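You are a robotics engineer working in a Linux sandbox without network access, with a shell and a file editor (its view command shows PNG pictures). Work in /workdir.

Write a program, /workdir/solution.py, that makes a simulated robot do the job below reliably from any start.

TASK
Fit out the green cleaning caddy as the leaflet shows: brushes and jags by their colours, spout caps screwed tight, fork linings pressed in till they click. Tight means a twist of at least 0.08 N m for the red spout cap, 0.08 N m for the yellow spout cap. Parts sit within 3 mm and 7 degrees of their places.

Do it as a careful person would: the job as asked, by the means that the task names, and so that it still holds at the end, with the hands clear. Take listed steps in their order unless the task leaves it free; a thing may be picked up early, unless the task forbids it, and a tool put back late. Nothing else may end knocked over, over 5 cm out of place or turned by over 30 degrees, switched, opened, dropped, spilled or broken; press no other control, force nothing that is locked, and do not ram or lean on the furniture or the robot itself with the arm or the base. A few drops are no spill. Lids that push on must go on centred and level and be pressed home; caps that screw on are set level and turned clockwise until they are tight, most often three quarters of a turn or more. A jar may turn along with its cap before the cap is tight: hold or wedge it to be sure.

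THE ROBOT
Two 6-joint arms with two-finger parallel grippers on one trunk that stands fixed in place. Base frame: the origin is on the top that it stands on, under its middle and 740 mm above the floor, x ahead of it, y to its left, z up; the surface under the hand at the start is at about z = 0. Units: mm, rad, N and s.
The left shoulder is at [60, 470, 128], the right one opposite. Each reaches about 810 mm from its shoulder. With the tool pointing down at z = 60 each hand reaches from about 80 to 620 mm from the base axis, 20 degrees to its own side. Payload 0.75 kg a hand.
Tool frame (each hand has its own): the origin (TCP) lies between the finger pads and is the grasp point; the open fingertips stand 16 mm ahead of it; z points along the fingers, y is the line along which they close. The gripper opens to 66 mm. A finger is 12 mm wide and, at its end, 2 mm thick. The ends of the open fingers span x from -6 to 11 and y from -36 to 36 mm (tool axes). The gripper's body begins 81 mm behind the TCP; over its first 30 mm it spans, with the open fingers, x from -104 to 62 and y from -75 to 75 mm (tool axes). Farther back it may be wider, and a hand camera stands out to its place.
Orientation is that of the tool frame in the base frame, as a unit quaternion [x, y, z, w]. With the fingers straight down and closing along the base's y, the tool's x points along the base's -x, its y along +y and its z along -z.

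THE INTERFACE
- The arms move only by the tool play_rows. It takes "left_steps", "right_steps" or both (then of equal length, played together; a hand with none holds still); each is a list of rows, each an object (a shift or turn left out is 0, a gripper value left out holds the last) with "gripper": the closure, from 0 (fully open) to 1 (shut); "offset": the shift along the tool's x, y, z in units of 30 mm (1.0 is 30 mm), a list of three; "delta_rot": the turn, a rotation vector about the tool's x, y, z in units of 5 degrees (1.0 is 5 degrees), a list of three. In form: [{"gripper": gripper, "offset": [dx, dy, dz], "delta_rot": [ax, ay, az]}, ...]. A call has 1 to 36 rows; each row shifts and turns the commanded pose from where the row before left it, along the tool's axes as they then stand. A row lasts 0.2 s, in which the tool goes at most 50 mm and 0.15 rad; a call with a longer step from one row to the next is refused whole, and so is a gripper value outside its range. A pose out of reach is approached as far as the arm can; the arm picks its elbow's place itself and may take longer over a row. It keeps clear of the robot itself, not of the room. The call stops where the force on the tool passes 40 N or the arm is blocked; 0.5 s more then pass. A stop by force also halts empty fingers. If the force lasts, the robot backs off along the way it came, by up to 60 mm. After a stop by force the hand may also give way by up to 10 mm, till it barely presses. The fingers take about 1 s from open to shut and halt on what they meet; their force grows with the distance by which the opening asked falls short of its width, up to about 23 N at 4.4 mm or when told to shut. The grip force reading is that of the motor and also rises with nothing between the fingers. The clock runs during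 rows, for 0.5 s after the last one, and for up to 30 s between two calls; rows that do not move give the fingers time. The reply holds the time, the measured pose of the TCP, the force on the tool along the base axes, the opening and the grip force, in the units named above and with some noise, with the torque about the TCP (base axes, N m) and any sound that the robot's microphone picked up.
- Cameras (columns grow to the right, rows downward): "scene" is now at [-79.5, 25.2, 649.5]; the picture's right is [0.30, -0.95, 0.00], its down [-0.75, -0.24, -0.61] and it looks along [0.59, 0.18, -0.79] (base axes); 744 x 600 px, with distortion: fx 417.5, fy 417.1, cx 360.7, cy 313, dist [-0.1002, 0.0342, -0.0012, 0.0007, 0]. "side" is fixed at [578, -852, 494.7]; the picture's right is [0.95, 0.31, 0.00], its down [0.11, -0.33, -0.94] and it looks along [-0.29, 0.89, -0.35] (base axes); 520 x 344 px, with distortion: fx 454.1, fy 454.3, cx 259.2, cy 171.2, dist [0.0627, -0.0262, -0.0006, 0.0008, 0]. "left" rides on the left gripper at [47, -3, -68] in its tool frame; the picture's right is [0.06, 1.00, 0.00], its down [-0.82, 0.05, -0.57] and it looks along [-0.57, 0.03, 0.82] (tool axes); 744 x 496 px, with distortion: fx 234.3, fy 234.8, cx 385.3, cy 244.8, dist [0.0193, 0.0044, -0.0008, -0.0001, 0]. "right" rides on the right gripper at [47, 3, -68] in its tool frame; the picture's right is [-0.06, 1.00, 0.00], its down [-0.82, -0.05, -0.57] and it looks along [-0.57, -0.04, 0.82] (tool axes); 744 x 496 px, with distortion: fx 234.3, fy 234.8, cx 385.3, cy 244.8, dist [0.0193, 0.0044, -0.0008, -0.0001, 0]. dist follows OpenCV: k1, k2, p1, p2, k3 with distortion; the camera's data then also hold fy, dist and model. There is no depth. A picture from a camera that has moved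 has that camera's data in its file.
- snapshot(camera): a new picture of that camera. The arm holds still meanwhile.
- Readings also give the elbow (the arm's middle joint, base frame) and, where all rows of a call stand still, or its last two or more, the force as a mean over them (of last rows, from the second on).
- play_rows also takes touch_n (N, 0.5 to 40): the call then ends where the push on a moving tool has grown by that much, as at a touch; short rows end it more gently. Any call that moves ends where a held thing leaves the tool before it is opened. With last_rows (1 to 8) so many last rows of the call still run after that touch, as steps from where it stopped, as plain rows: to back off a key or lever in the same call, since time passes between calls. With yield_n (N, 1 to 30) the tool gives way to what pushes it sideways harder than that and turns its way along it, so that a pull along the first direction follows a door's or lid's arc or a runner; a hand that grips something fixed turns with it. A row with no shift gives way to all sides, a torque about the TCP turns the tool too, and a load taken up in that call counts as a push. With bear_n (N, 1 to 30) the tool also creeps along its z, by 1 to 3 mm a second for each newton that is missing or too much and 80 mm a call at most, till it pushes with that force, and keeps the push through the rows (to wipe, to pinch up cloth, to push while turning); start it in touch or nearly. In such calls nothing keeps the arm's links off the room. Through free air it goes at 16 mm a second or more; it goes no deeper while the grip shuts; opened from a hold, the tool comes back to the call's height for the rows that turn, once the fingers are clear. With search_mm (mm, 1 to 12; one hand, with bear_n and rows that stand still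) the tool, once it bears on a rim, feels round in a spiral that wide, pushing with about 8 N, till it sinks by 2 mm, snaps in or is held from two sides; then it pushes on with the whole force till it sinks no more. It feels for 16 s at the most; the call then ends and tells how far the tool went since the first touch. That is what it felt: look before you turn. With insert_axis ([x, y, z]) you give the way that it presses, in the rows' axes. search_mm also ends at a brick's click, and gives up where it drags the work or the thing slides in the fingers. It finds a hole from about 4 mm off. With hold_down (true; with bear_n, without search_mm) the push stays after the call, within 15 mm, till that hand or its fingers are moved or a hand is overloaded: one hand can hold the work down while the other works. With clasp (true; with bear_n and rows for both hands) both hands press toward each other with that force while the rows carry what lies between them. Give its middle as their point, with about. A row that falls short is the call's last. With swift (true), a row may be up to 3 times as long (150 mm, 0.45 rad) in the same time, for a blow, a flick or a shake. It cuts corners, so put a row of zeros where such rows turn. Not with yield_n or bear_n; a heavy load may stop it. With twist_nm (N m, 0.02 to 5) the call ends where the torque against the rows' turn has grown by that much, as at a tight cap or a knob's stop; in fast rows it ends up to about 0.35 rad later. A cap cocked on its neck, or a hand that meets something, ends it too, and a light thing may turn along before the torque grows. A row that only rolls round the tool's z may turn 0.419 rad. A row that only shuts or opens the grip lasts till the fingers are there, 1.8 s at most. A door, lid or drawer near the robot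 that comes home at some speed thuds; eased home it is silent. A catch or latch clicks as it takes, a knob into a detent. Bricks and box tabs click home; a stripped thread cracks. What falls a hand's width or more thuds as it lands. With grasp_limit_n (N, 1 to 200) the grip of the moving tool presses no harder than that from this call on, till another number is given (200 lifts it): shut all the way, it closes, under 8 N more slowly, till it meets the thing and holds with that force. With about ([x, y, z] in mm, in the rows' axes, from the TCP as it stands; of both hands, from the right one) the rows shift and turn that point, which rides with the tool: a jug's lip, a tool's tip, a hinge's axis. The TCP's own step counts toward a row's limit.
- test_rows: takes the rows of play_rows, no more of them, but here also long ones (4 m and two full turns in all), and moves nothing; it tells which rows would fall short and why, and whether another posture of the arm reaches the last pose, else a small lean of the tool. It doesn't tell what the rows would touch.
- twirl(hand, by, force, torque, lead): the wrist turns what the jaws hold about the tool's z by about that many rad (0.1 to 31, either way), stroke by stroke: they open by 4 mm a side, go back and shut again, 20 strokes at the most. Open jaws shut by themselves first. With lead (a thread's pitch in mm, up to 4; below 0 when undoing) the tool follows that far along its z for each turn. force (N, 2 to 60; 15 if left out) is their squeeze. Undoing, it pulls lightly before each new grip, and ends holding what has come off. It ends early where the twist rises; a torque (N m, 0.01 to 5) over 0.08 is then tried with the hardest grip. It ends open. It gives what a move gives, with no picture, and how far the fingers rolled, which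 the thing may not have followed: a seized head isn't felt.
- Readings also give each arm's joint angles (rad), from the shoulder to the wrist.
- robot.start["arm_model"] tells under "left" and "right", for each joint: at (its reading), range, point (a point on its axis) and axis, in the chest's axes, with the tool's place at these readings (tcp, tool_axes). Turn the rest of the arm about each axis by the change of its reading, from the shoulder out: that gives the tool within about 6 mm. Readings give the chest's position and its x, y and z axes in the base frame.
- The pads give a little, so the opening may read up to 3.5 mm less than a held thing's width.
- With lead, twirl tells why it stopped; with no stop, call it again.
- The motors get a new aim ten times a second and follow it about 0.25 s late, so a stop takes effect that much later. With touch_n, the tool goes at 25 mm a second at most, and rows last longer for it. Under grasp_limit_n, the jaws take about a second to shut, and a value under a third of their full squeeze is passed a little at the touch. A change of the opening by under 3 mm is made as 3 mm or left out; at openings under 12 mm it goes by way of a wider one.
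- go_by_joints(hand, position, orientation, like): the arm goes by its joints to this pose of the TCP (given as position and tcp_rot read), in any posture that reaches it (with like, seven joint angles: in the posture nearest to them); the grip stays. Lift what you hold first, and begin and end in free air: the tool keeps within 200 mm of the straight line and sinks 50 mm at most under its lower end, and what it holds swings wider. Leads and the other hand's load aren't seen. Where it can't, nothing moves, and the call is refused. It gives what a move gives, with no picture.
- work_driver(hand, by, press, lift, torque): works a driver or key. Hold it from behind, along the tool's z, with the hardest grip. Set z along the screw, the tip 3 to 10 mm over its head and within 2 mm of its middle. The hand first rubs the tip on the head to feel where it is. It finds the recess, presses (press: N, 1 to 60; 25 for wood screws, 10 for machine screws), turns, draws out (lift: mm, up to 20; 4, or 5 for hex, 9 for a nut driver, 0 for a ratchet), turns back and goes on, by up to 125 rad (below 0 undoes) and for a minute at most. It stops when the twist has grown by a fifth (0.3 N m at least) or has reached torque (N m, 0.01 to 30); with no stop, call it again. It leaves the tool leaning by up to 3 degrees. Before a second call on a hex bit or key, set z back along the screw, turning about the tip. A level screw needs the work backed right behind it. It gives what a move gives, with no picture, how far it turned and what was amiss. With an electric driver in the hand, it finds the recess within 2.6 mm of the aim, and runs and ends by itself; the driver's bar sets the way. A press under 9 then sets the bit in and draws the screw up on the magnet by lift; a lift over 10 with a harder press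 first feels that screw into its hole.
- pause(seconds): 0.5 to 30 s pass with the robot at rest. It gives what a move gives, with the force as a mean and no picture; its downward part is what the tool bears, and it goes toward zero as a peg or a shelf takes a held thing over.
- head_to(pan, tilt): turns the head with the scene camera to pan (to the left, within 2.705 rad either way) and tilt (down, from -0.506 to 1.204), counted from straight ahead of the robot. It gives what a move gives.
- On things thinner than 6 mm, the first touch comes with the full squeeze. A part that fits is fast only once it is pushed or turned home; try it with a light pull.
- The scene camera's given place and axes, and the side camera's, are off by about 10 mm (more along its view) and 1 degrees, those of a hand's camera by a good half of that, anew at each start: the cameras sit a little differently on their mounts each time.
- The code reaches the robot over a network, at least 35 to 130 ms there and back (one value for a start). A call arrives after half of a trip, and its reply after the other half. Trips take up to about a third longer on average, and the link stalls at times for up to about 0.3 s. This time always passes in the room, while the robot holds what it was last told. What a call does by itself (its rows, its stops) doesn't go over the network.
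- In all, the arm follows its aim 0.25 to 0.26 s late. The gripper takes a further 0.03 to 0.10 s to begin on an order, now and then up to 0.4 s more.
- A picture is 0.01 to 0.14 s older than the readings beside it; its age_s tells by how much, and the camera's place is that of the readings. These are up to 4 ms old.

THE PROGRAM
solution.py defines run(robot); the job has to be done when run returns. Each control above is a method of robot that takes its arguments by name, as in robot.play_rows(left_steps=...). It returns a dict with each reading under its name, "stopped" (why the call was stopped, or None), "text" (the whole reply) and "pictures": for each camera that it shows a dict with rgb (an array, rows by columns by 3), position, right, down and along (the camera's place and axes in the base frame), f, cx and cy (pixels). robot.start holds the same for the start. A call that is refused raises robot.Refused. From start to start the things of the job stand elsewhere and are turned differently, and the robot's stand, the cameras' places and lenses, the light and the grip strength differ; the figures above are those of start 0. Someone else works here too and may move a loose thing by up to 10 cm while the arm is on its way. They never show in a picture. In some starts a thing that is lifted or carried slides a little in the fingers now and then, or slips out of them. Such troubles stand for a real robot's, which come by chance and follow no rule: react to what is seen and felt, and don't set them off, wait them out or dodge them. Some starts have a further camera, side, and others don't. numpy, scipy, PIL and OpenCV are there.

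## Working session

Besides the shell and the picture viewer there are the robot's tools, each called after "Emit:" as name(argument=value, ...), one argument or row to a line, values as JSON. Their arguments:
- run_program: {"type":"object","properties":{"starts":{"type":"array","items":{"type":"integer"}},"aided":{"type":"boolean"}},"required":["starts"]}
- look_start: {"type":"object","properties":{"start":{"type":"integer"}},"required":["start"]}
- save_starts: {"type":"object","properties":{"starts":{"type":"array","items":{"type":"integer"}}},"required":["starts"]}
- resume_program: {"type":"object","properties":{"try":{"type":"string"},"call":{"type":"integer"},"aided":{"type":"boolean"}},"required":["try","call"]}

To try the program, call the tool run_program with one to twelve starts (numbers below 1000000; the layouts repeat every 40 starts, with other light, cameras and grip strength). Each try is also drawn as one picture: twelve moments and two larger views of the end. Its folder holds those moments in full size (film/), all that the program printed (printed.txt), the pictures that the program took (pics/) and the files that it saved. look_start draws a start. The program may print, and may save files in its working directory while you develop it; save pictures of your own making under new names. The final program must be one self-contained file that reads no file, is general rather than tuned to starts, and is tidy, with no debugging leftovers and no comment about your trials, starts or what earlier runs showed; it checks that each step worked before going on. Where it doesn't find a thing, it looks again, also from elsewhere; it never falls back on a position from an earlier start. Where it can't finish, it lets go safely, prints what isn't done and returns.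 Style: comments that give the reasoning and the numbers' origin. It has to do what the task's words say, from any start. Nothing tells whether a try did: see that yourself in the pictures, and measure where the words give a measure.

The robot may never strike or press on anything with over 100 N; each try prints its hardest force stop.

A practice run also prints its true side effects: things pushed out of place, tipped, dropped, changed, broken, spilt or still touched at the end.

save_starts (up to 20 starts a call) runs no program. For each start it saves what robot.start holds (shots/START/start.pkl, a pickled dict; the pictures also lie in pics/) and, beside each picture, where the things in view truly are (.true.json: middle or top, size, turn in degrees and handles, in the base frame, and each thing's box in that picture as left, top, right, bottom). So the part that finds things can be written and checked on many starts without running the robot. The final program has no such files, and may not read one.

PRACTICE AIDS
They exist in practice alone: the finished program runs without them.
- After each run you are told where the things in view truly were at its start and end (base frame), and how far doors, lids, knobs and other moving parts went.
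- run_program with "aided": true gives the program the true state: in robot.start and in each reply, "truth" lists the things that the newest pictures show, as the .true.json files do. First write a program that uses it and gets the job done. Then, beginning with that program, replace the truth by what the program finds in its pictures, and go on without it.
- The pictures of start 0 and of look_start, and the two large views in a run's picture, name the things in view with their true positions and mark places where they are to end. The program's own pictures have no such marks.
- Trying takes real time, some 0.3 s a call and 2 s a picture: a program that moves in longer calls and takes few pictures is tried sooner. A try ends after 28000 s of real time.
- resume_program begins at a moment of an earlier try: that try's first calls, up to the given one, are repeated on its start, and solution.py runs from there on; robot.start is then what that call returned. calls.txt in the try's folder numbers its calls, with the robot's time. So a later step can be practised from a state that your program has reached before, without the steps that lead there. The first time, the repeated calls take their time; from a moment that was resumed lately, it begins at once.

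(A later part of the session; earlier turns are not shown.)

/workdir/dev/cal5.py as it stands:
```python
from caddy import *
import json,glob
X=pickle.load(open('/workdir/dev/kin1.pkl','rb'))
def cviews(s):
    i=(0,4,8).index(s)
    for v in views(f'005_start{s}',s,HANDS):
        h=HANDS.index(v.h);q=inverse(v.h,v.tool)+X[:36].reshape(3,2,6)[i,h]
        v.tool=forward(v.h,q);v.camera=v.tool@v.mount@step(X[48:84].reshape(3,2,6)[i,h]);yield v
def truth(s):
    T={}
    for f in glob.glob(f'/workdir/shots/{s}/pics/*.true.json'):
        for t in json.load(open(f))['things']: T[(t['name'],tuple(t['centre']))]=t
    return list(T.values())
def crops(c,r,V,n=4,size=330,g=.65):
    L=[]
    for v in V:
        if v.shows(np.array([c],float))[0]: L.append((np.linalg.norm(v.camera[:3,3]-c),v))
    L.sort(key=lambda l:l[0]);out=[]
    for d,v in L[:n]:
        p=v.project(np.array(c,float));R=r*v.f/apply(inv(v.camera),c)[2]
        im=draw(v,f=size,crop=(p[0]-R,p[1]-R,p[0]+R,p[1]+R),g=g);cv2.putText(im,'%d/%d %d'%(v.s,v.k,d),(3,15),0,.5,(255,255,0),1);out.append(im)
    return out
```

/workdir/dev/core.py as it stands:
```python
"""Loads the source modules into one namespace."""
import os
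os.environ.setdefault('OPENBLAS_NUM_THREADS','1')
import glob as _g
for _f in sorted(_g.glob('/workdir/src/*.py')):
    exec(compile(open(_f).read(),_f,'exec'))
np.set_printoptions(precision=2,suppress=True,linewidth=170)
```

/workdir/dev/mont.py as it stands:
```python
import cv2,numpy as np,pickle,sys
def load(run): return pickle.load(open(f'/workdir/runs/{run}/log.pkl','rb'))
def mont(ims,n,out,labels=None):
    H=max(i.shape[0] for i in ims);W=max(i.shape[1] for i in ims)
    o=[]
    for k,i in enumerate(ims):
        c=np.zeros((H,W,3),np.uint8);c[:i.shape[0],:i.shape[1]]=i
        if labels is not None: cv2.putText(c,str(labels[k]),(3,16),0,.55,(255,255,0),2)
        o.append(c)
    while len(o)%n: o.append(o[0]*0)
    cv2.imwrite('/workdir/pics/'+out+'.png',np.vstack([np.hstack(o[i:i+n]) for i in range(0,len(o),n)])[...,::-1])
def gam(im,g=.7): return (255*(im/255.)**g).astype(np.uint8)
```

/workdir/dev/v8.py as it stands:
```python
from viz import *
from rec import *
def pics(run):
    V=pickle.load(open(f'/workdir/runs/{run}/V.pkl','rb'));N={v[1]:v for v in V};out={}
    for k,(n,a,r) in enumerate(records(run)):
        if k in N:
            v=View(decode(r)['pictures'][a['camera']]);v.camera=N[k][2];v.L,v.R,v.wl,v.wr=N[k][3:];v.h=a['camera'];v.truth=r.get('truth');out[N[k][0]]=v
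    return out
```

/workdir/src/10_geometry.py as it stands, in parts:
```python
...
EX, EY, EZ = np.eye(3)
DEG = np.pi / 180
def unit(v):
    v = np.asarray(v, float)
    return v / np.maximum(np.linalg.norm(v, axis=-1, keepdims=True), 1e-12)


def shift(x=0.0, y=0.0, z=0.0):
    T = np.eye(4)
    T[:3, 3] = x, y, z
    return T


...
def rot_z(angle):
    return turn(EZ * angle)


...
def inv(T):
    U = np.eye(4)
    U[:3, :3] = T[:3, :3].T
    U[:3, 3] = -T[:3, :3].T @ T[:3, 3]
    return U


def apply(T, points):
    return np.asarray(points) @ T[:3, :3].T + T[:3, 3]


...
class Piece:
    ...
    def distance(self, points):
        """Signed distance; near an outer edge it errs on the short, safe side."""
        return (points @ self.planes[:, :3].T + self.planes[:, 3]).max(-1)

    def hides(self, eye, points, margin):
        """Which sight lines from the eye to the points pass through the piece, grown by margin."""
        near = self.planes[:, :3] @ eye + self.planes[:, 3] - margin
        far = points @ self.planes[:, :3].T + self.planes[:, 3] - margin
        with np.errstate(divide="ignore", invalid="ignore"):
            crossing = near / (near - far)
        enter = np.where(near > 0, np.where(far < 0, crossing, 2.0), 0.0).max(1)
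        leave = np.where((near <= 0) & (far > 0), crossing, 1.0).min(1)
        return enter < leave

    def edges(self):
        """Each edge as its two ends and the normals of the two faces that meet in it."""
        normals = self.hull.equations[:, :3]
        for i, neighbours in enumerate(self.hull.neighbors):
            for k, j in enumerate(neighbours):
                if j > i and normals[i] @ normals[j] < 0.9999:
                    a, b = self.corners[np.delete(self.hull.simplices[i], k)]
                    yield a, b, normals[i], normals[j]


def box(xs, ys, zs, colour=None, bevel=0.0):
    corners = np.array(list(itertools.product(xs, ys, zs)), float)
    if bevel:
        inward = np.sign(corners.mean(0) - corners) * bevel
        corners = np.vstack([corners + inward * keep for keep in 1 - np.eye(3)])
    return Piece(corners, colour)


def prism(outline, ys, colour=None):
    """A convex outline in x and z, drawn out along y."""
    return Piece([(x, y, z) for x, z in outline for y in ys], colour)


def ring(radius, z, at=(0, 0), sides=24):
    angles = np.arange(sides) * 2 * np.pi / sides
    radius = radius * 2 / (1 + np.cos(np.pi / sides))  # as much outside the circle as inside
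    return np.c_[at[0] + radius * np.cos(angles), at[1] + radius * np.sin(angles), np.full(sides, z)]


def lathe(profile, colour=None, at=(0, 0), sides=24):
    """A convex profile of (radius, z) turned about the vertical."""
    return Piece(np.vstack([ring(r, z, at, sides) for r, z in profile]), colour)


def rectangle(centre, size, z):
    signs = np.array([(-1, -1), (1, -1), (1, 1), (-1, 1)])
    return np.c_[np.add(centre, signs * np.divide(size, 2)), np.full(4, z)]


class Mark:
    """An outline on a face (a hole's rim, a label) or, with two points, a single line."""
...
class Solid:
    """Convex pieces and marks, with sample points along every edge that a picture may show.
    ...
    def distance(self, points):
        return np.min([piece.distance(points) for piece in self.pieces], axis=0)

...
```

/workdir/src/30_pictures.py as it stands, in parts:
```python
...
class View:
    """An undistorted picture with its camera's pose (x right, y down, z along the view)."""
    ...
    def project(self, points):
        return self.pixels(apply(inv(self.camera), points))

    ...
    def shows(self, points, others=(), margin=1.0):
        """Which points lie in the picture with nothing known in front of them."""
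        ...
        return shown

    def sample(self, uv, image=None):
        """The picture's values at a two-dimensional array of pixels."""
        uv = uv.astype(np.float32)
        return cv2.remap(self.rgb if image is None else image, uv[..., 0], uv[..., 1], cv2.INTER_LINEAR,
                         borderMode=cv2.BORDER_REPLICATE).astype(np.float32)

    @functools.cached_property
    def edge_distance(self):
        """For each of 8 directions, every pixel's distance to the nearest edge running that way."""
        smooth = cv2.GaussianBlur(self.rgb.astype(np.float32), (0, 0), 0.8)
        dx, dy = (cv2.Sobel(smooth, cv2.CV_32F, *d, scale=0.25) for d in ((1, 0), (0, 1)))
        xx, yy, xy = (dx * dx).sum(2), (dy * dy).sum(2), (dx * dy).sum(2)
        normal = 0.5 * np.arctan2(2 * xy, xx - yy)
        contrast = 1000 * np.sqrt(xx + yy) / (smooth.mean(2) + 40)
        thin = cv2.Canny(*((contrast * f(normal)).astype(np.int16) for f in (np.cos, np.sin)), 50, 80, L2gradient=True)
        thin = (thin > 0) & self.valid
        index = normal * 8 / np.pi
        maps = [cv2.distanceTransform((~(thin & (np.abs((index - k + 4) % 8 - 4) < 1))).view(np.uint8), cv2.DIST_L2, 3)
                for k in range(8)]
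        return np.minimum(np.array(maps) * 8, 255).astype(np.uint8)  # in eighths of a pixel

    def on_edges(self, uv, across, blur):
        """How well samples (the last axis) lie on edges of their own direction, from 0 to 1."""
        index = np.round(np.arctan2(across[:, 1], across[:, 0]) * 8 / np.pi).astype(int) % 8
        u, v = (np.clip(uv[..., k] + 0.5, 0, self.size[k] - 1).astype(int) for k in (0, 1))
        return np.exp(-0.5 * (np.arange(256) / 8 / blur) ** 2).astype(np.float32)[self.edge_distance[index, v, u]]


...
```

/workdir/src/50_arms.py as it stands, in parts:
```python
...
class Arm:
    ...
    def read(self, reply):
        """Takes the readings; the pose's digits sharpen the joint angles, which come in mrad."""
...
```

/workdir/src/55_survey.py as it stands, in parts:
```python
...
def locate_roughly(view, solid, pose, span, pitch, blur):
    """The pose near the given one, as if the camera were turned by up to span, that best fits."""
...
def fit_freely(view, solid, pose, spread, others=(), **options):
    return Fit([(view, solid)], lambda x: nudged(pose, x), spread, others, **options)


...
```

View /workdir/pics/a.png

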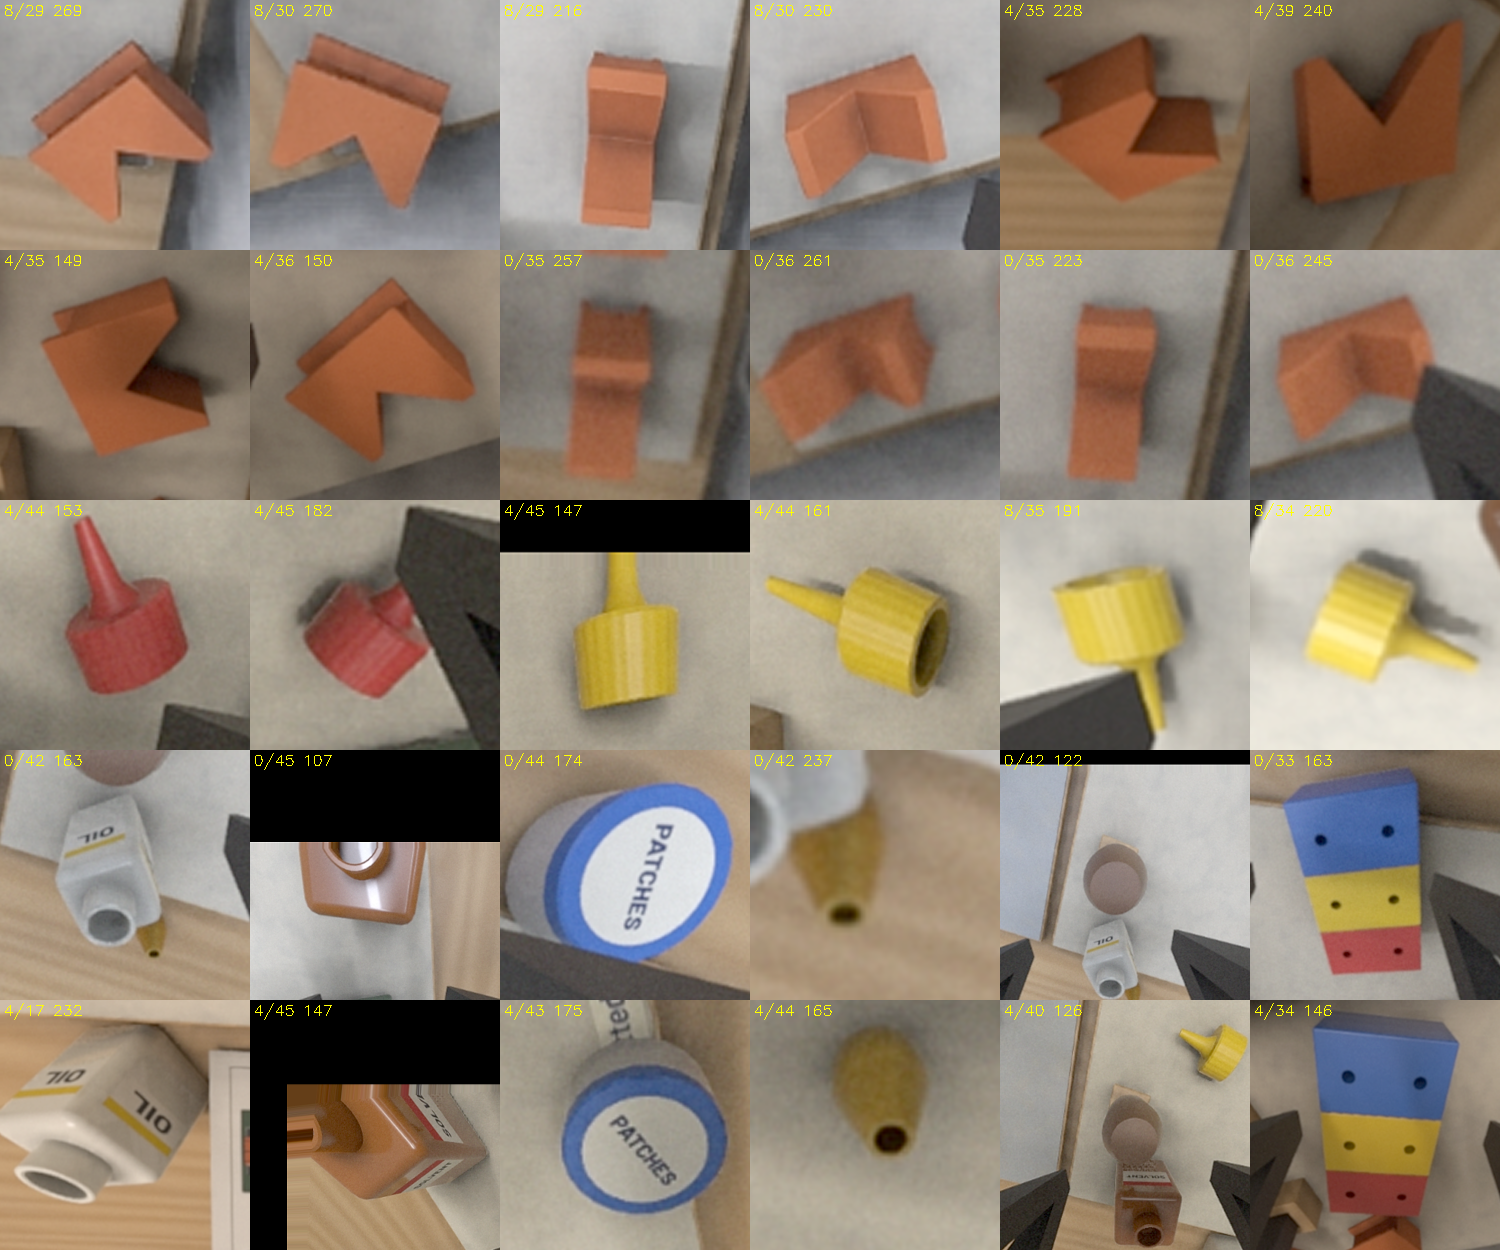

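```bash
cd /workdir && python3 - <<'E'
import json,glob
seen={}
for s in (0,9,4):
  for f in glob.glob(f'shots/{s}/pics/*.true.json'):
    for t in json.load(open(f))['things']: seen.setdefault((t['name'],t['tilt']==0),t)
for t in seen.values(): print({k:v for k,v in t.items() if k!='box'})
names=set()
for f in glob.glob('shots/*/pics/*.true.json'):
    for t in json.load(open(f))['things']:
        if t['name'] not in names and t['name'] not in [k[0] for k in seen]: names.add(t['name']);print(f,t)
E
```

```text
{'name': 'caddy fork', 'centre': [445.0, 425.0, 85.0], 'size': [16.0, 84.0, 140.0], 'yaw': -90.0, 'tilt': 0, 'foot_top_z': [15.0, 155.0]}
{'name': 'three colour tip block', 'centre': [227.0, 493.0, 32.0], 'size': [105.0, 56.0, 40.0], 'yaw': -166.0, 'tilt': 0, 'foot_top_z': [12.0, 52.0]}
{'name': 'red bore brush', 'centre': [455.0, 162.0, 56.0], 'size': [10.0, 10.0, 75.0], 'yaw': -90.0, 'tilt': 0, 'foot_top_z': [18.0, 93.0]}
{'name': 'yellow bore brush', 'centre': [455.0, 330.0, 56.0], 'size': [10.0, 10.0, 75.0], 'yaw': -90.0, 'tilt': 0, 'foot_top_z': [18.0, 93.0]}
{'name': 'blue bore brush', 'centre': [455.0, 106.0, 56.0], 'size': [10.0, 10.0, 75.0], 'yaw': -90.0, 'tilt': 0, 'foot_top_z': [18.0, 93.0]}
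{'name': 'red patch jag', 'centre': [455.0, 50.0, 47.0], 'size': [10.0, 10.0, 57.0], 'yaw': -90.0, 'tilt': 0, 'foot_top_z': [18.0, 75.0]}
{'name': 'yellow patch jag', 'centre': [455.0, 218.0, 47.0], 'size': [10.0, 10.0, 57.0], 'yaw': -90.0, 'tilt': 0, 'foot_top_z': [18.0, 75.0]}
{'name': 'blue patch jag', 'centre': [455.0, 274.0, 47.0], 'size': [10.0, 10.0, 57.0], 'yaw': -90.0, 'tilt': 0, 'foot_top_z': [18.0, 75.0]}
{'name': 'square solvent bottle', 'centre': [231.0, -71.0, 55.0], 'size': [44.0, 44.0, 86.0], 'yaw': -107.0, 'tilt': 0, 'foot_top_z': [12.0, 98.0]}
{'name': 'square oil bottle', 'centre': [475.0, -184.0, 52.0], 'size': [34.0, 34.0, 80.0], 'yaw': -140.0, 'tilt': 0, 'foot_top_z': [12.0, 92.0]}
{'name': 'patch tin', 'centre': [171.0, 110.0, 21.0], 'size': [50.0, 50.0, 30.0], 'yaw': 17.0, 'tilt': 16, 'foot_top_z': [-2.0, 44.0]}
{'name': 'wooden rod handle', 'centre': [410.0, -205.0, 71.0], 'size': [24.0, 24.0, 110.0], 'yaw': -90.0, 'tilt': 0, 'foot_top_z': [16.0, 126.0]}
{'name': 'brass rod guide', 'centre': [533.0, -136.0, 15.0], 'size': [20.0, 20.0, 30.0], 'yaw': -124.0, 'tilt': 0, 'foot_top_z': [0.0, 30.0]}
{'name': 'orange fork lining', 'centre': [455.0, 580.0, 34.0], 'size': [25.0, 50.0, 43.0], 'yaw': -90.0, 'tilt': 0, 'foot_top_z': [12.0, 55.0]}
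{'name': 'patch tin', 'centre': [208.0, -161.0, 27.0], 'size': [50.0, 50.0, 30.0], 'yaw': 114.0, 'tilt': 0, 'foot_top_z': [12.0, 42.0]}
{'name': 'orange fork lining', 'centre': [475.0, 573.0, 25.0], 'size': [25.0, 50.0, 43.0], 'yaw': 100.0, 'tilt': 90, 'foot_top_z': [12.0, 37.0]}
shots/26/pics/000_side.true.json {'name': 'red spout cap', 'centre': [356.0, 21.0, 26.0], 'size': [27.0, 27.0, 40.0], 'yaw': -116.0, 'tilt': 90, 'foot_top_z': [12.0, 39.0], 'box': [246, 220, 259, 229]}
```

```bash
cd /workdir && python3 - <<'E'
import re
p='src/10_geometry.py';s=open(p).read()
s=s.replace('''    def edges(self):
        """Each edge as its two ends''','''    def top(self, xy):
        """The height of the piece over these places; minus infinity beside it."""
        up = self.planes[self.planes[:, 2] > 0.01]
        z = (-(xy @ up[:, :2].T + up[:, 3]) / up[:, 2]).min(1)
        return np.where(self.distance(np.c_[xy, z]) < 0.01, z, -np.inf)

    def scatter(self, spacing):
        """Points spread evenly over the faces, and their normals."""
        a, b, c = self.corners[self.hull.simplices].transpose(1, 0, 2)
        run = np.cumsum(np.linalg.norm(np.cross(b - a, c - a), axis=1) / 2)
        ranks = np.arange(0.5, max(run[-1] / spacing ** 2, 8))
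        face = np.searchsorted(run, ranks / (ranks[-1] + 0.5) * run[-1])
        shares = np.outer(ranks, (0.7549, 0.5698)) % 1  # steps by the plastic number never bunch up
        shares = np.where(shares.sum(1, keepdims=True) > 1, 1 - shares, shares)
        return a[face] + shares[:, :1] * (b - a)[face] + shares[:, 1:] * (c - a)[face], self.hull.equations[face, :3]

    def edges(self):
        """Each edge as its two ends''')
s=s.replace('''    def edges(self):
        count = len(self.points)''','''    def covers(self, points):
        sides = np.cross(np.roll(self.points, -1, 0) - self.points, points[:, None] - self.points) @ self.normal
        return (np.abs((points - self.points[0]) @ self.normal) < 0.1) & ((sides > 0).all(1) | (sides < 0).all(1))

    def edges(self):
        count = len(self.points)''')
s=s.replace('''    def hides(self, eye, points, margin):
        hidden = np.zeros''','''    @functools.cached_property
    def skin(self):
        """Some 600 points on the surface, with their normals and the index of their colour."""
        spacing = np.sqrt(sum(piece.hull.area for piece in self.pieces) / 600)
        scattered = [piece.scatter(spacing) for piece in self.pieces]
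        colours = np.concatenate([[COLOURS.index(piece.colour)] * len(points) for piece, (points, _) in zip(self.pieces, scattered)])
        points, normals = map(np.vstack, zip(*scattered))
        for mark in self.marks:
            if mark.colour:
                colours[mark.covers(points)] = COLOURS.index(mark.colour)
        bare = self.distance(points + 0.3 * normals) > 0
        return points[bare], normals[bare], colours[bare]

    def hides(self, eye, points, margin):
        hidden = np.zeros''')
open(p,'w').write(s)
E
cat > src/45_models.py <<'E'
# ======================================================================================
# The shapes of the job, fitted to close pictures from the hand cameras. A part's origin is
# the middle of its foot and its z points up when it is in its place.
# ======================================================================================

MAT = 12.0  # the mat's top over the table
DECK = 42.0  # the caddy's deck over the table
END_TOP = 62.1  # the top of the caddy's two end blocks
POCKET_FLOOR = 30.0


def caddy_shape():
    """The caddy in its own frame: origin on the table under its middle, y along it, label at -x."""
    pieces = [box((-72, 72), (-150, 150), (MAT, DECK), "green"), lathe([(2.6, DECK), (2.6, 62.8)], "steel", (42, 45), 12)]
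    marks = [rectangle((-32, 75), (57.2, 106.2), DECK), rectangle((-30, -102), (35.2, 35.2), DECK),
             rectangle((38, -40), (45.2, 45.2), DECK), ring(25.6, DECK, (-36, -28), 48), ring(4.4, DECK, (42, 105), 16)]
    for side in (1, -1):
        pieces.append(box((-74.6, 74.6), (145.3 * side, 178.5 * side), (MAT, END_TOP), "green", bevel=2.35))
        pieces.append(box((70.7 * side, 74.7 * side), (-150, 150), (MAT, 48.6), "green"))
        marks.append(rectangle((0, 162 * side), (70.8, 16.8), END_TOP))
    return Solid(pieces, [Mark(points, EZ) for points in marks], rounded=True)


def block_shape():
    bands = (("blue", -52.5, -17.5), ("yellow", -17.5, 17.5), ("red", 17.5, 52.5))
    marks = [Mark(ring(2.75, 40, (x, y), 12), EZ, "black") for x in (-15, 15) for y in (-35, 0, 35)]
    for y in (-17.5, 17.5):
        marks += [Mark([(-28, y, z), (28, y, z)], EZ * (z - 20)) for z in (0, 40)]
        marks += [Mark([(x, y, 0), (x, y, 40)], EX * x) for x in (-28, 28)]
    return Solid([box((-28, 28), ys, (0, 40), colour) for colour, *ys in bands], marks)


def tin_shape():
    return Solid([lathe([(25, 0), (25, 22)], "steel", sides=36), lathe([(25.1, 22), (25.1, 30)], "blue", sides=36)],
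                 [Mark(ring(19.5, 30, sides=36), EZ, "white")] +
                 [Mark(ring(25.1, 22, sides=36)[[k - 1, k]], rot_z((k - 0.5) * np.pi / 18)[:3, 0]) for k in range(36)])


def guide_shape():
    return Solid([lathe([(8.8, 0), (9.4, 4), (9.8, 10), (8.2, 18), (4.3, 30)], "brass")],
                 [Mark(ring(3.1, 30, sides=16), EZ, "black"), Mark(ring(3.1, 0, sides=16), -EZ, "black")])


def bottle_shape(colour, half, shoulder, top, label_half, bands):
    """A square bottle with the same bands (colour, from, to) on all four sides."""
    marks = [Mark(ring(7.8, top), EZ)]
    for quarter in range(4):
        R = rot_z(quarter * np.pi / 2)
        for band, low, high in bands:
            corners = [(half, -label_half, low), (half, label_half, low), (half, label_half, high), (half, -label_half, high)]
            marks.append(Mark(apply(R, corners), R[:3, 0], band))
    return Solid([box((-half, half), (-half, half), (0, shoulder), colour, bevel=3.2),
                  lathe([(9.7, shoulder - 1), (9.7, top)], colour)], marks, rounded=True)


def cap_shape(colour):
    return Solid([lathe([(13.35, 0), (13.35, 17.6)], colour), lathe([(6.4, 17.6), (3.85, 22.9)], colour, sides=16),
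                  lathe([(3.85, 22.9), (1.85, 40)], colour, sides=12)], [Mark(ring(11, 0), -EZ)])


def rod_shape(colour, neck, neck_top, head, head_top, tip, metal):
    """A jag or a brush: a stem, a coloured collar, a neck and a head."""
    return Solid([lathe([(2.4, 0), (2.4, 14)], "brass", sides=12), lathe([(4.7, 14), (4.7, 26)], colour, sides=16),
                  lathe([(neck, 26), (neck, neck_top)], "brass", sides=8),
                  lathe([(head, neck_top), (head, head_top), (0.5, tip)], metal, sides=16)], spacing=1.5)


def handle_shape():
    body = [(7.6, 19), (10, 40), (11.6, 60), (11.9, 80), (11.6, 98), (8, 110)]
    return Solid([lathe([(4, 0), (4, 19)], "steel", sides=12), lathe(body, "walnut")])


def fork_shape():
    def plate(*corners):
        return prism([(side * x, z) for x, z in corners for side in (1, -1)], (-8, 8), "black")
    horns = [box((25.9 * side, 42 * side), (-8, 8), (107.7, 140), "black") for side in (1, -1)]
    return Solid([plate((35, 0), (35, 45.5), (26.9, 70)), plate((26.9, 70), (42, 100), (42, 107.7))] + horns)


def lining_shape():
    pieces = []
    for side in (1, -1):
        half = [(0, 8.6), (25.1 * side, 8.6), (25.1 * side, 43.2), (19.1 * side, 43.2), (0, 19.1)]
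        pieces += [prism(half, (-12.5, 12.5), "orange"), box((-25.1, 25.1), (9 * side, 12.5 * side), (0, 8.6), "orange")]
    return Solid(pieces)


def bench_shape():
    """What stands fast round the caddy, in the caddy's frame. The arms keep clear of it."""
    holders = [box((133, 155), (-157, 163), (MAT, 32), "wood"), box((86, 112), (-405, -379), (MAT, 38), "wood")]
    holders += [box((89.5, 178.5), (y - 16, y + 16), (MAT, 38), "wood") for y in (238, 308)]
    leaflet = prism([(198, 0), (204, 0), (367, 266), (361, 266)], (-212, 218), "white")
    return Solid(holders + [leaflet], spacing=5)


CADDY = caddy_shape()
BENCH = bench_shape()
MAT_SHAPE = Solid([box((-114.4, 193), (-426, 431), (0, MAT), "mat")], spacing=5)
E
cat > src/05_head.py <<'E'
COLOURS = ["mat", "wood", "green", "white", "steel", "black", "red", "yellow", "blue", "orange", "brown", "brass", "copper", "walnut"]
E
cd dev && cat > cols.py <<'E'
from cal5 import *
from v8 import pics
SH={'three colour tip block':block_shape(),'patch tin':tin_shape(),'brass rod guide':guide_shape(),'wooden rod handle':handle_shape(),'caddy fork':fork_shape(),'orange fork lining':lining_shape(),
'square solvent bottle':bottle_shape('brown',22,72.8,86,17,(('white',30.8,49.9),('red',49.9,56))),'square oil bottle':bottle_shape('white',17,66.3,80,13,(('yellow',46.8,51.5),))}
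for c,b,j in(('red',2.7,2.5),('yellow',3.5,3.2),('blue',4.3,4.4)):
    SH[c+' bore brush']=rod_shape(c,.9,32,b,73.5,75,'copper');SH[c+' patch jag']=rod_shape(c,2,36.4,j,53,57,'brass')
def things(s):
    out=[]
    for t in truth(s):
        if t['tilt']==0 and t['name'] in SH:
            yaw=t['yaw']+(90 if t['name'] in('three colour tip block','caddy fork','orange fork lining') else 0)
            out.append((t['name'],SH[t['name']],shift(*t['centre'][:2],t['foot_top_z'][0])@rot_z(yaw*DEG)))
    return out
def caddy_of(s): return shift(311,187+min(t['centre'][1] for t in truth(s) if t['name']=='caddy fork')-425,0)
def scene(s,c='scene'):
    d=pickle.load(open(f'/workdir/shots/{s}/start.pkl','rb'));v=View(d['pictures'][c]);C=caddy_of(s)
    p=locate_roughly(v,CADDY,C,3.6*DEG,.4*DEG,2);f=fit_freely(v,CADDY,p,[8,8,8,.01,.01,.01],reaches=(4,3,2));v.camera=C@inv(f.pose)@v.camera;v.s=s;v.k=c;v.sup=f.support;return v
if __name__=='__main__':
    V=[v for s in(0,4,8) for v in cviews(s) if v.k>=12 and v.k%2]+[scene(s) for s in range(40)]
    D=[]
    for v in V:
        C=caddy_of(v.s);T=things(v.s);oth=[(S,P) for n,S,P in T]+[(CADDY,C),(BENCH,C)]
        g=np.mgrid[-105:185:12,-415:420:12].reshape(2,-1).T;P=apply(C,np.c_[g,np.full(len(g),12.5)]);P=P[v.shows(P,oth,0)]
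        if len(P)<60: continue
        m=v.sample(v.project(P)[None])[0];mat=np.median(m,0);mat=np.median(m[np.abs(m/m.sum(1,keepdims=True)-mat/mat.sum()).max(1)<.015],0)
        D.append((v.s,v.k,0,'mat',m,mat))
        g=np.r_[np.mgrid[100:175:12,-150:330:12].reshape(2,-1).T,np.mgrid[530:680:12,-300:-90:12].reshape(2,-1).T];P=np.c_[g,np.full(len(g),.5)];P=P[v.shows(P,oth,0)]
        if len(P): D.append((v.s,v.k,1,'table',v.sample(v.project(P)[None])[0],mat))
        for n,S,P in T+[('caddy',CADDY,C),('bench',BENCH,C)]:
            d=np.linalg.norm(v.camera[:3,3]-P[:3,3])
            if n not in('caddy','bench'):
                if d/v.f>(1.3 if v.k!='scene' else 3) or not v.shows(apply(P,S.centre)[None])[0]: continue
                f=fit_freely(v,S,P,[2,2,1,.003,.003,.02],search=4,reaches=(3,2));P=f.pose
                if f.support<.4: continue
            p,nr,c=S.skin;eye=apply(inv(P),v.camera[:3,3]);k=((unit(eye-p)*nr).sum(1)>.4)
            k[k]=~S.hides(eye,p[k],-.3);k[k]=v.shows(apply(P,p[k]),[o for o in oth if o[0] is not S],0)
            if k.any():
                px=v.sample(v.project(apply(P,p[k]))[None])[0]
                for ci in set(c[k]): D.append((v.s,v.k,ci,n,px[c[k]==ci],mat))
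    pickle.dump(D,open('cols.pkl','wb'))
E
time python3 cols.py; cat > cols2.py <<'E'
from viz import *
D=pickle.load(open('cols.pkl','rb'))
M=np.array([d[5] for d in D if d[3]=='mat']);print('mat',np.percentile(M,[0,10,50,90,100],axis=0).T)
def feat(px,mat):
    l=np.log(px/mat+.12);return np.c_[l[:,0]-l[:,1],l[:,1]-l[:,2],np.log((px/mat).mean(1)+.12)]
G={}
for s,k,c,n,px,mat in D: G.setdefault((COLOURS[c],n.split()[-1],k=='scene'),[]).append(feat(px,mat))
for k in sorted(G):
    F=np.vstack(G[k]);print('%-8s%-8s%d %6d'%(*k,len(F)),*[np.percentile(F[:,i],[15,50,85]) for i in range(3)])
E
python3 cols2.py
```

```text
mat [[ 68.5 134.  155.  192.  239. ]
 [ 53.  122.  146.  175.  240. ]
 [ 40.5 102.  130.  173.5 238.5]]
black   block   0     28 [-0.29  0.28  0.94] [-0.69  0.    1.05] [-1.73 -1.33 -0.81]
black   block   1    204 [-0.57  0.21  1.25] [-0.8   0.02  1.45] [-1.04 -0.8  -0.61]
black   fork    0    354 [-0.02  0.08  0.13] [-0.08  0.04  0.12] [-1.58 -1.25 -0.83]
black   fork    1  16748 [-0.01  0.03  0.1 ] [-0.06 -0.02  0.07] [-1.33 -1.14 -0.96]
black   guide   0     90 [0.15 0.23 0.32] [0.33 0.53 0.67] [-1.58 -1.18 -0.74]
black   guide   1    370 [0.17 0.24 0.33] [0.34 0.52 0.72] [-1.08 -0.72 -0.46]
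blue    block   0    146 [-0.43 -0.38 -0.23] [-0.67 -0.61 -0.51] [-0.35 -0.19 -0.04]
blue    block   1   1999 [-0.42 -0.36 -0.14] [-0.65 -0.6  -0.37] [-0.71 -0.47 -0.33]
blue    brush   0    250 [-0.21  0.    0.15] [-0.51 -0.24  0.18] [-0.98 -0.68 -0.23]
blue    brush   1   1945 [-0.07  0.07  0.14] [-0.43 -0.21 -0.02] [-0.78 -0.61 -0.38]
blue    jag     0    251 [-0.25 -0.07  0.12] [-0.55 -0.37  0.11] [-0.77 -0.49 -0.13]
blue    jag     1   2483 [-0.11  0.02  0.09] [-0.45 -0.26 -0.05] [-0.72 -0.54 -0.32]
blue    tin     0    113 [-0.38 -0.28 -0.1 ] [-0.61 -0.55 -0.35] [-0.66 -0.34 -0.18]
blue    tin     1    993 [-0.29 -0.19 -0.1 ] [-0.56 -0.44 -0.3 ] [-0.41 -0.12  0.07]
brass   brush   0     41 [0.13 0.26 0.7 ] [-0.16  0.13  0.34] [-1.01 -0.68 -0.48]
brass   brush   1    304 [0.16 0.28 0.66] [-0.16  0.18  0.55] [-0.83 -0.71 -0.58]
brass   guide   0   1168 [0.17 0.21 0.24] [0.47 0.65 0.76] [-0.71 -0.48 -0.3 ]
brass   guide   1   5566 [0.16 0.21 0.27] [0.38 0.61 0.74] [-0.56 -0.38 -0.27]
brass   jag     0   1240 [0.1  0.18 0.23] [0.21 0.51 0.71] [-0.74 -0.5  -0.19]
brass   jag     1   9440 [0.09 0.13 0.18] [0.16 0.32 0.49] [-0.59 -0.39 -0.2 ]
brown   bottle  0    494 [0.22 0.36 0.46] [0.09 0.22 0.4 ] [-0.94 -0.71 -0.39]
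brown   bottle  1   3661 [0.09 0.32 0.45] [0.04 0.21 0.35] [-1.   -0.6  -0.36]
copper  brush   0   1514 [0.26 0.33 0.37] [0.14 0.22 0.31] [-1.08 -0.79 -0.55]
copper  brush   1  12673 [0.19 0.27 0.33] [0.09 0.18 0.25] [-0.81 -0.62 -0.45]
green   caddy   0   2776 [-0.3  -0.24 -0.16] [0.01 0.09 0.13] [-1.18 -0.64 -0.34]
green   caddy   1   7610 [-0.29 -0.25 -0.14] [0.07 0.1  0.13] [-0.94 -0.63 -0.44]
mat     mat     0  17207 [-0.01  0.    0.02] [-0.01  0.    0.02] [-0.2   0.1   0.24]
mat     mat     1  38008 [-0.01  0.    0.02] [-0.01 -0.    0.02] [-0.16  0.09  0.29]
orange  lining  0    502 [0.5  0.58 0.62] [0.27 0.34 0.38] [-0.73 -0.51 -0.32]
orange  lining  1   3801 [0.4  0.55 0.59] [0.2  0.34 0.4 ] [-0.9  -0.73 -0.55]
red     block   0    148 [0.57 0.77 0.89] [-0.1  -0.06  0.02] [-0.42 -0.22 -0.08]
red     block   1   2005 [0.51 0.86 0.94] [-0.02  0.02  0.11] [-0.84 -0.6  -0.47]
red     bottle  0     23 [0.03 0.11 0.78] [-0.01  0.02  0.05] [-0.62 -0.21 -0.12]
red     bottle  1    250 [0.07 0.27 0.51] [-0.02  0.02  0.11] [-0.68 -0.34 -0.  ]
red     brush   0    423 [0.23 0.72 0.83] [0.   0.12 0.23] [-0.93 -0.68 -0.24]
red     brush   1   2640 [0.34 0.58 0.78] [0.09 0.2  0.32] [-0.83 -0.61 -0.36]
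red     jag     0    382 [0.37 0.67 0.77] [0.05 0.15 0.26] [-1.04 -0.77 -0.51]
red     jag     1   2771 [0.24 0.54 0.77] [0.15 0.22 0.32] [-0.83 -0.55 -0.19]
steel   caddy   0     79 [-0.26 -0.23 -0.18] [0.01 0.06 0.11] [-0.91 -0.66 -0.46]
steel   caddy   1    192 [-0.27 -0.22 -0.14] [-0.03  0.04  0.09] [-0.87 -0.74 -0.31]
steel   tin     0     40 [0.03 0.05 0.07] [-0.07 -0.02  0.02] [-0.88 -0.66 -0.41]
steel   tin     1    478 [-0.03  0.02  0.08] [-0.13 -0.05  0.02] [-0.49 -0.33 -0.19]
walnut  handle  0    464 [0.21 0.24 0.27] [0.14 0.2  0.25] [-0.9  -0.85 -0.79]
walnut  handle  1   6403 [0.23 0.26 0.29] [0.19 0.24 0.29] [-0.84 -0.76 -0.63]
white   bench   0   2959 [-0.07 -0.02  0.01] [-0.07 -0.05  0.02] [-0.43  0.1   0.31]
white   bench   1   9806 [-0.06 -0.02  0.  ] [-0.07 -0.05  0.01] [-0.5   0.14  0.32]
white   bottle  0    563 [-0.03 -0.01  0.06] [-0.04 -0.01  0.06] [-0.38 -0.05  0.18]
white   bottle  1   5602 [-0.02  0.    0.05] [-0.04  0.    0.06] [-0.31 -0.01  0.26]
white   tin     0    167 [-0.04 -0.03 -0.02] [-0.14 -0.04 -0.03] [-0.01  0.2   0.36]
white   tin     1   1427 [-0.07 -0.04 -0.03] [-0.17 -0.09 -0.05] [0.23 0.45 0.53]
wood    bench   0    568 [0.12 0.16 0.19] [0.14 0.22 0.26] [-0.6  -0.33 -0.  ]
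wood    bench   1   1557 [0.12 0.17 0.19] [0.15 0.23 0.27] [-0.68 -0.44 -0.05]
wood    table   0   5529 [0.14 0.16 0.18] [0.17 0.22 0.25] [-0.19 -0.09  0.01]
wood    table   1  19904 [0.13 0.16 0.19] [0.14 0.21 0.25] [-0.15 -0.03  0.08]
yellow  block   0    173 [0.02 0.11 0.14] [0.57 0.87 1.08] [-0.11  0.07  0.74]
yellow  block   1   1643 [0.11 0.14 0.17] [0.5  0.99 1.16] [-0.45 -0.21 -0.1 ]
yellow  bottle  0     33 [0.1  0.14 0.19] [0.35 0.49 0.72] [-0.48 -0.28 -0.13]
yellow  bottle  1    208 [0.03 0.06 0.1 ] [0.06 0.17 0.3 ] [-0.33 -0.11  0.04]
yellow  brush   0    174 [0.12 0.18 0.21] [0.38 0.72 1.06] [-0.64 -0.39 -0.16]
yellow  brush   1   2242 [0.14 0.18 0.21] [0.36 0.66 0.88] [-0.58 -0.41 -0.26]
yellow  jag     0    457 [0.14 0.18 0.23] [0.52 0.89 1.09] [-0.75 -0.51 -0.16]
yellow  jag     1   2635 [0.14 0.18 0.2 ] [0.39 0.67 0.89] [-0.43 -0.28 -0.14]
real	0m14.256s
user	0m13.596s
sys	0m0.530s
```

```bash
cd /workdir/dev && cat > t1.py <<'E'
from cols import *
I=[]
for s in(12,13):
    v=scene(s);C=caddy_of(s);print(v.sup)
    im=gam(v.rgb,.6).copy()
    def line(a,b,c):
        P=np.linspace(a,b,60);P=apply(C,P);P=P[apply(inv(v.camera),P)[:,2]>50]
        for p in v.project(P): cv2.circle(im,tuple(np.round(p).astype(int)),1,c,-1)
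    for y,c in((480,(255,0,0)),(530,(0,255,0)),(580,(0,0,255))):
        line((-600,y,-740),(500,y,-740),c)
        for x in(450,550): line((x,y,0),(x,y,600),c)
    line((-400,435,0),(440,435,0),(255,255,0));line((440,435,0),(440,-800,0),(255,255,0))
    I.append(im)
mont(I,2,'a')
E
python3 t1.py
```

```text
0.8429224
0.8476703
```

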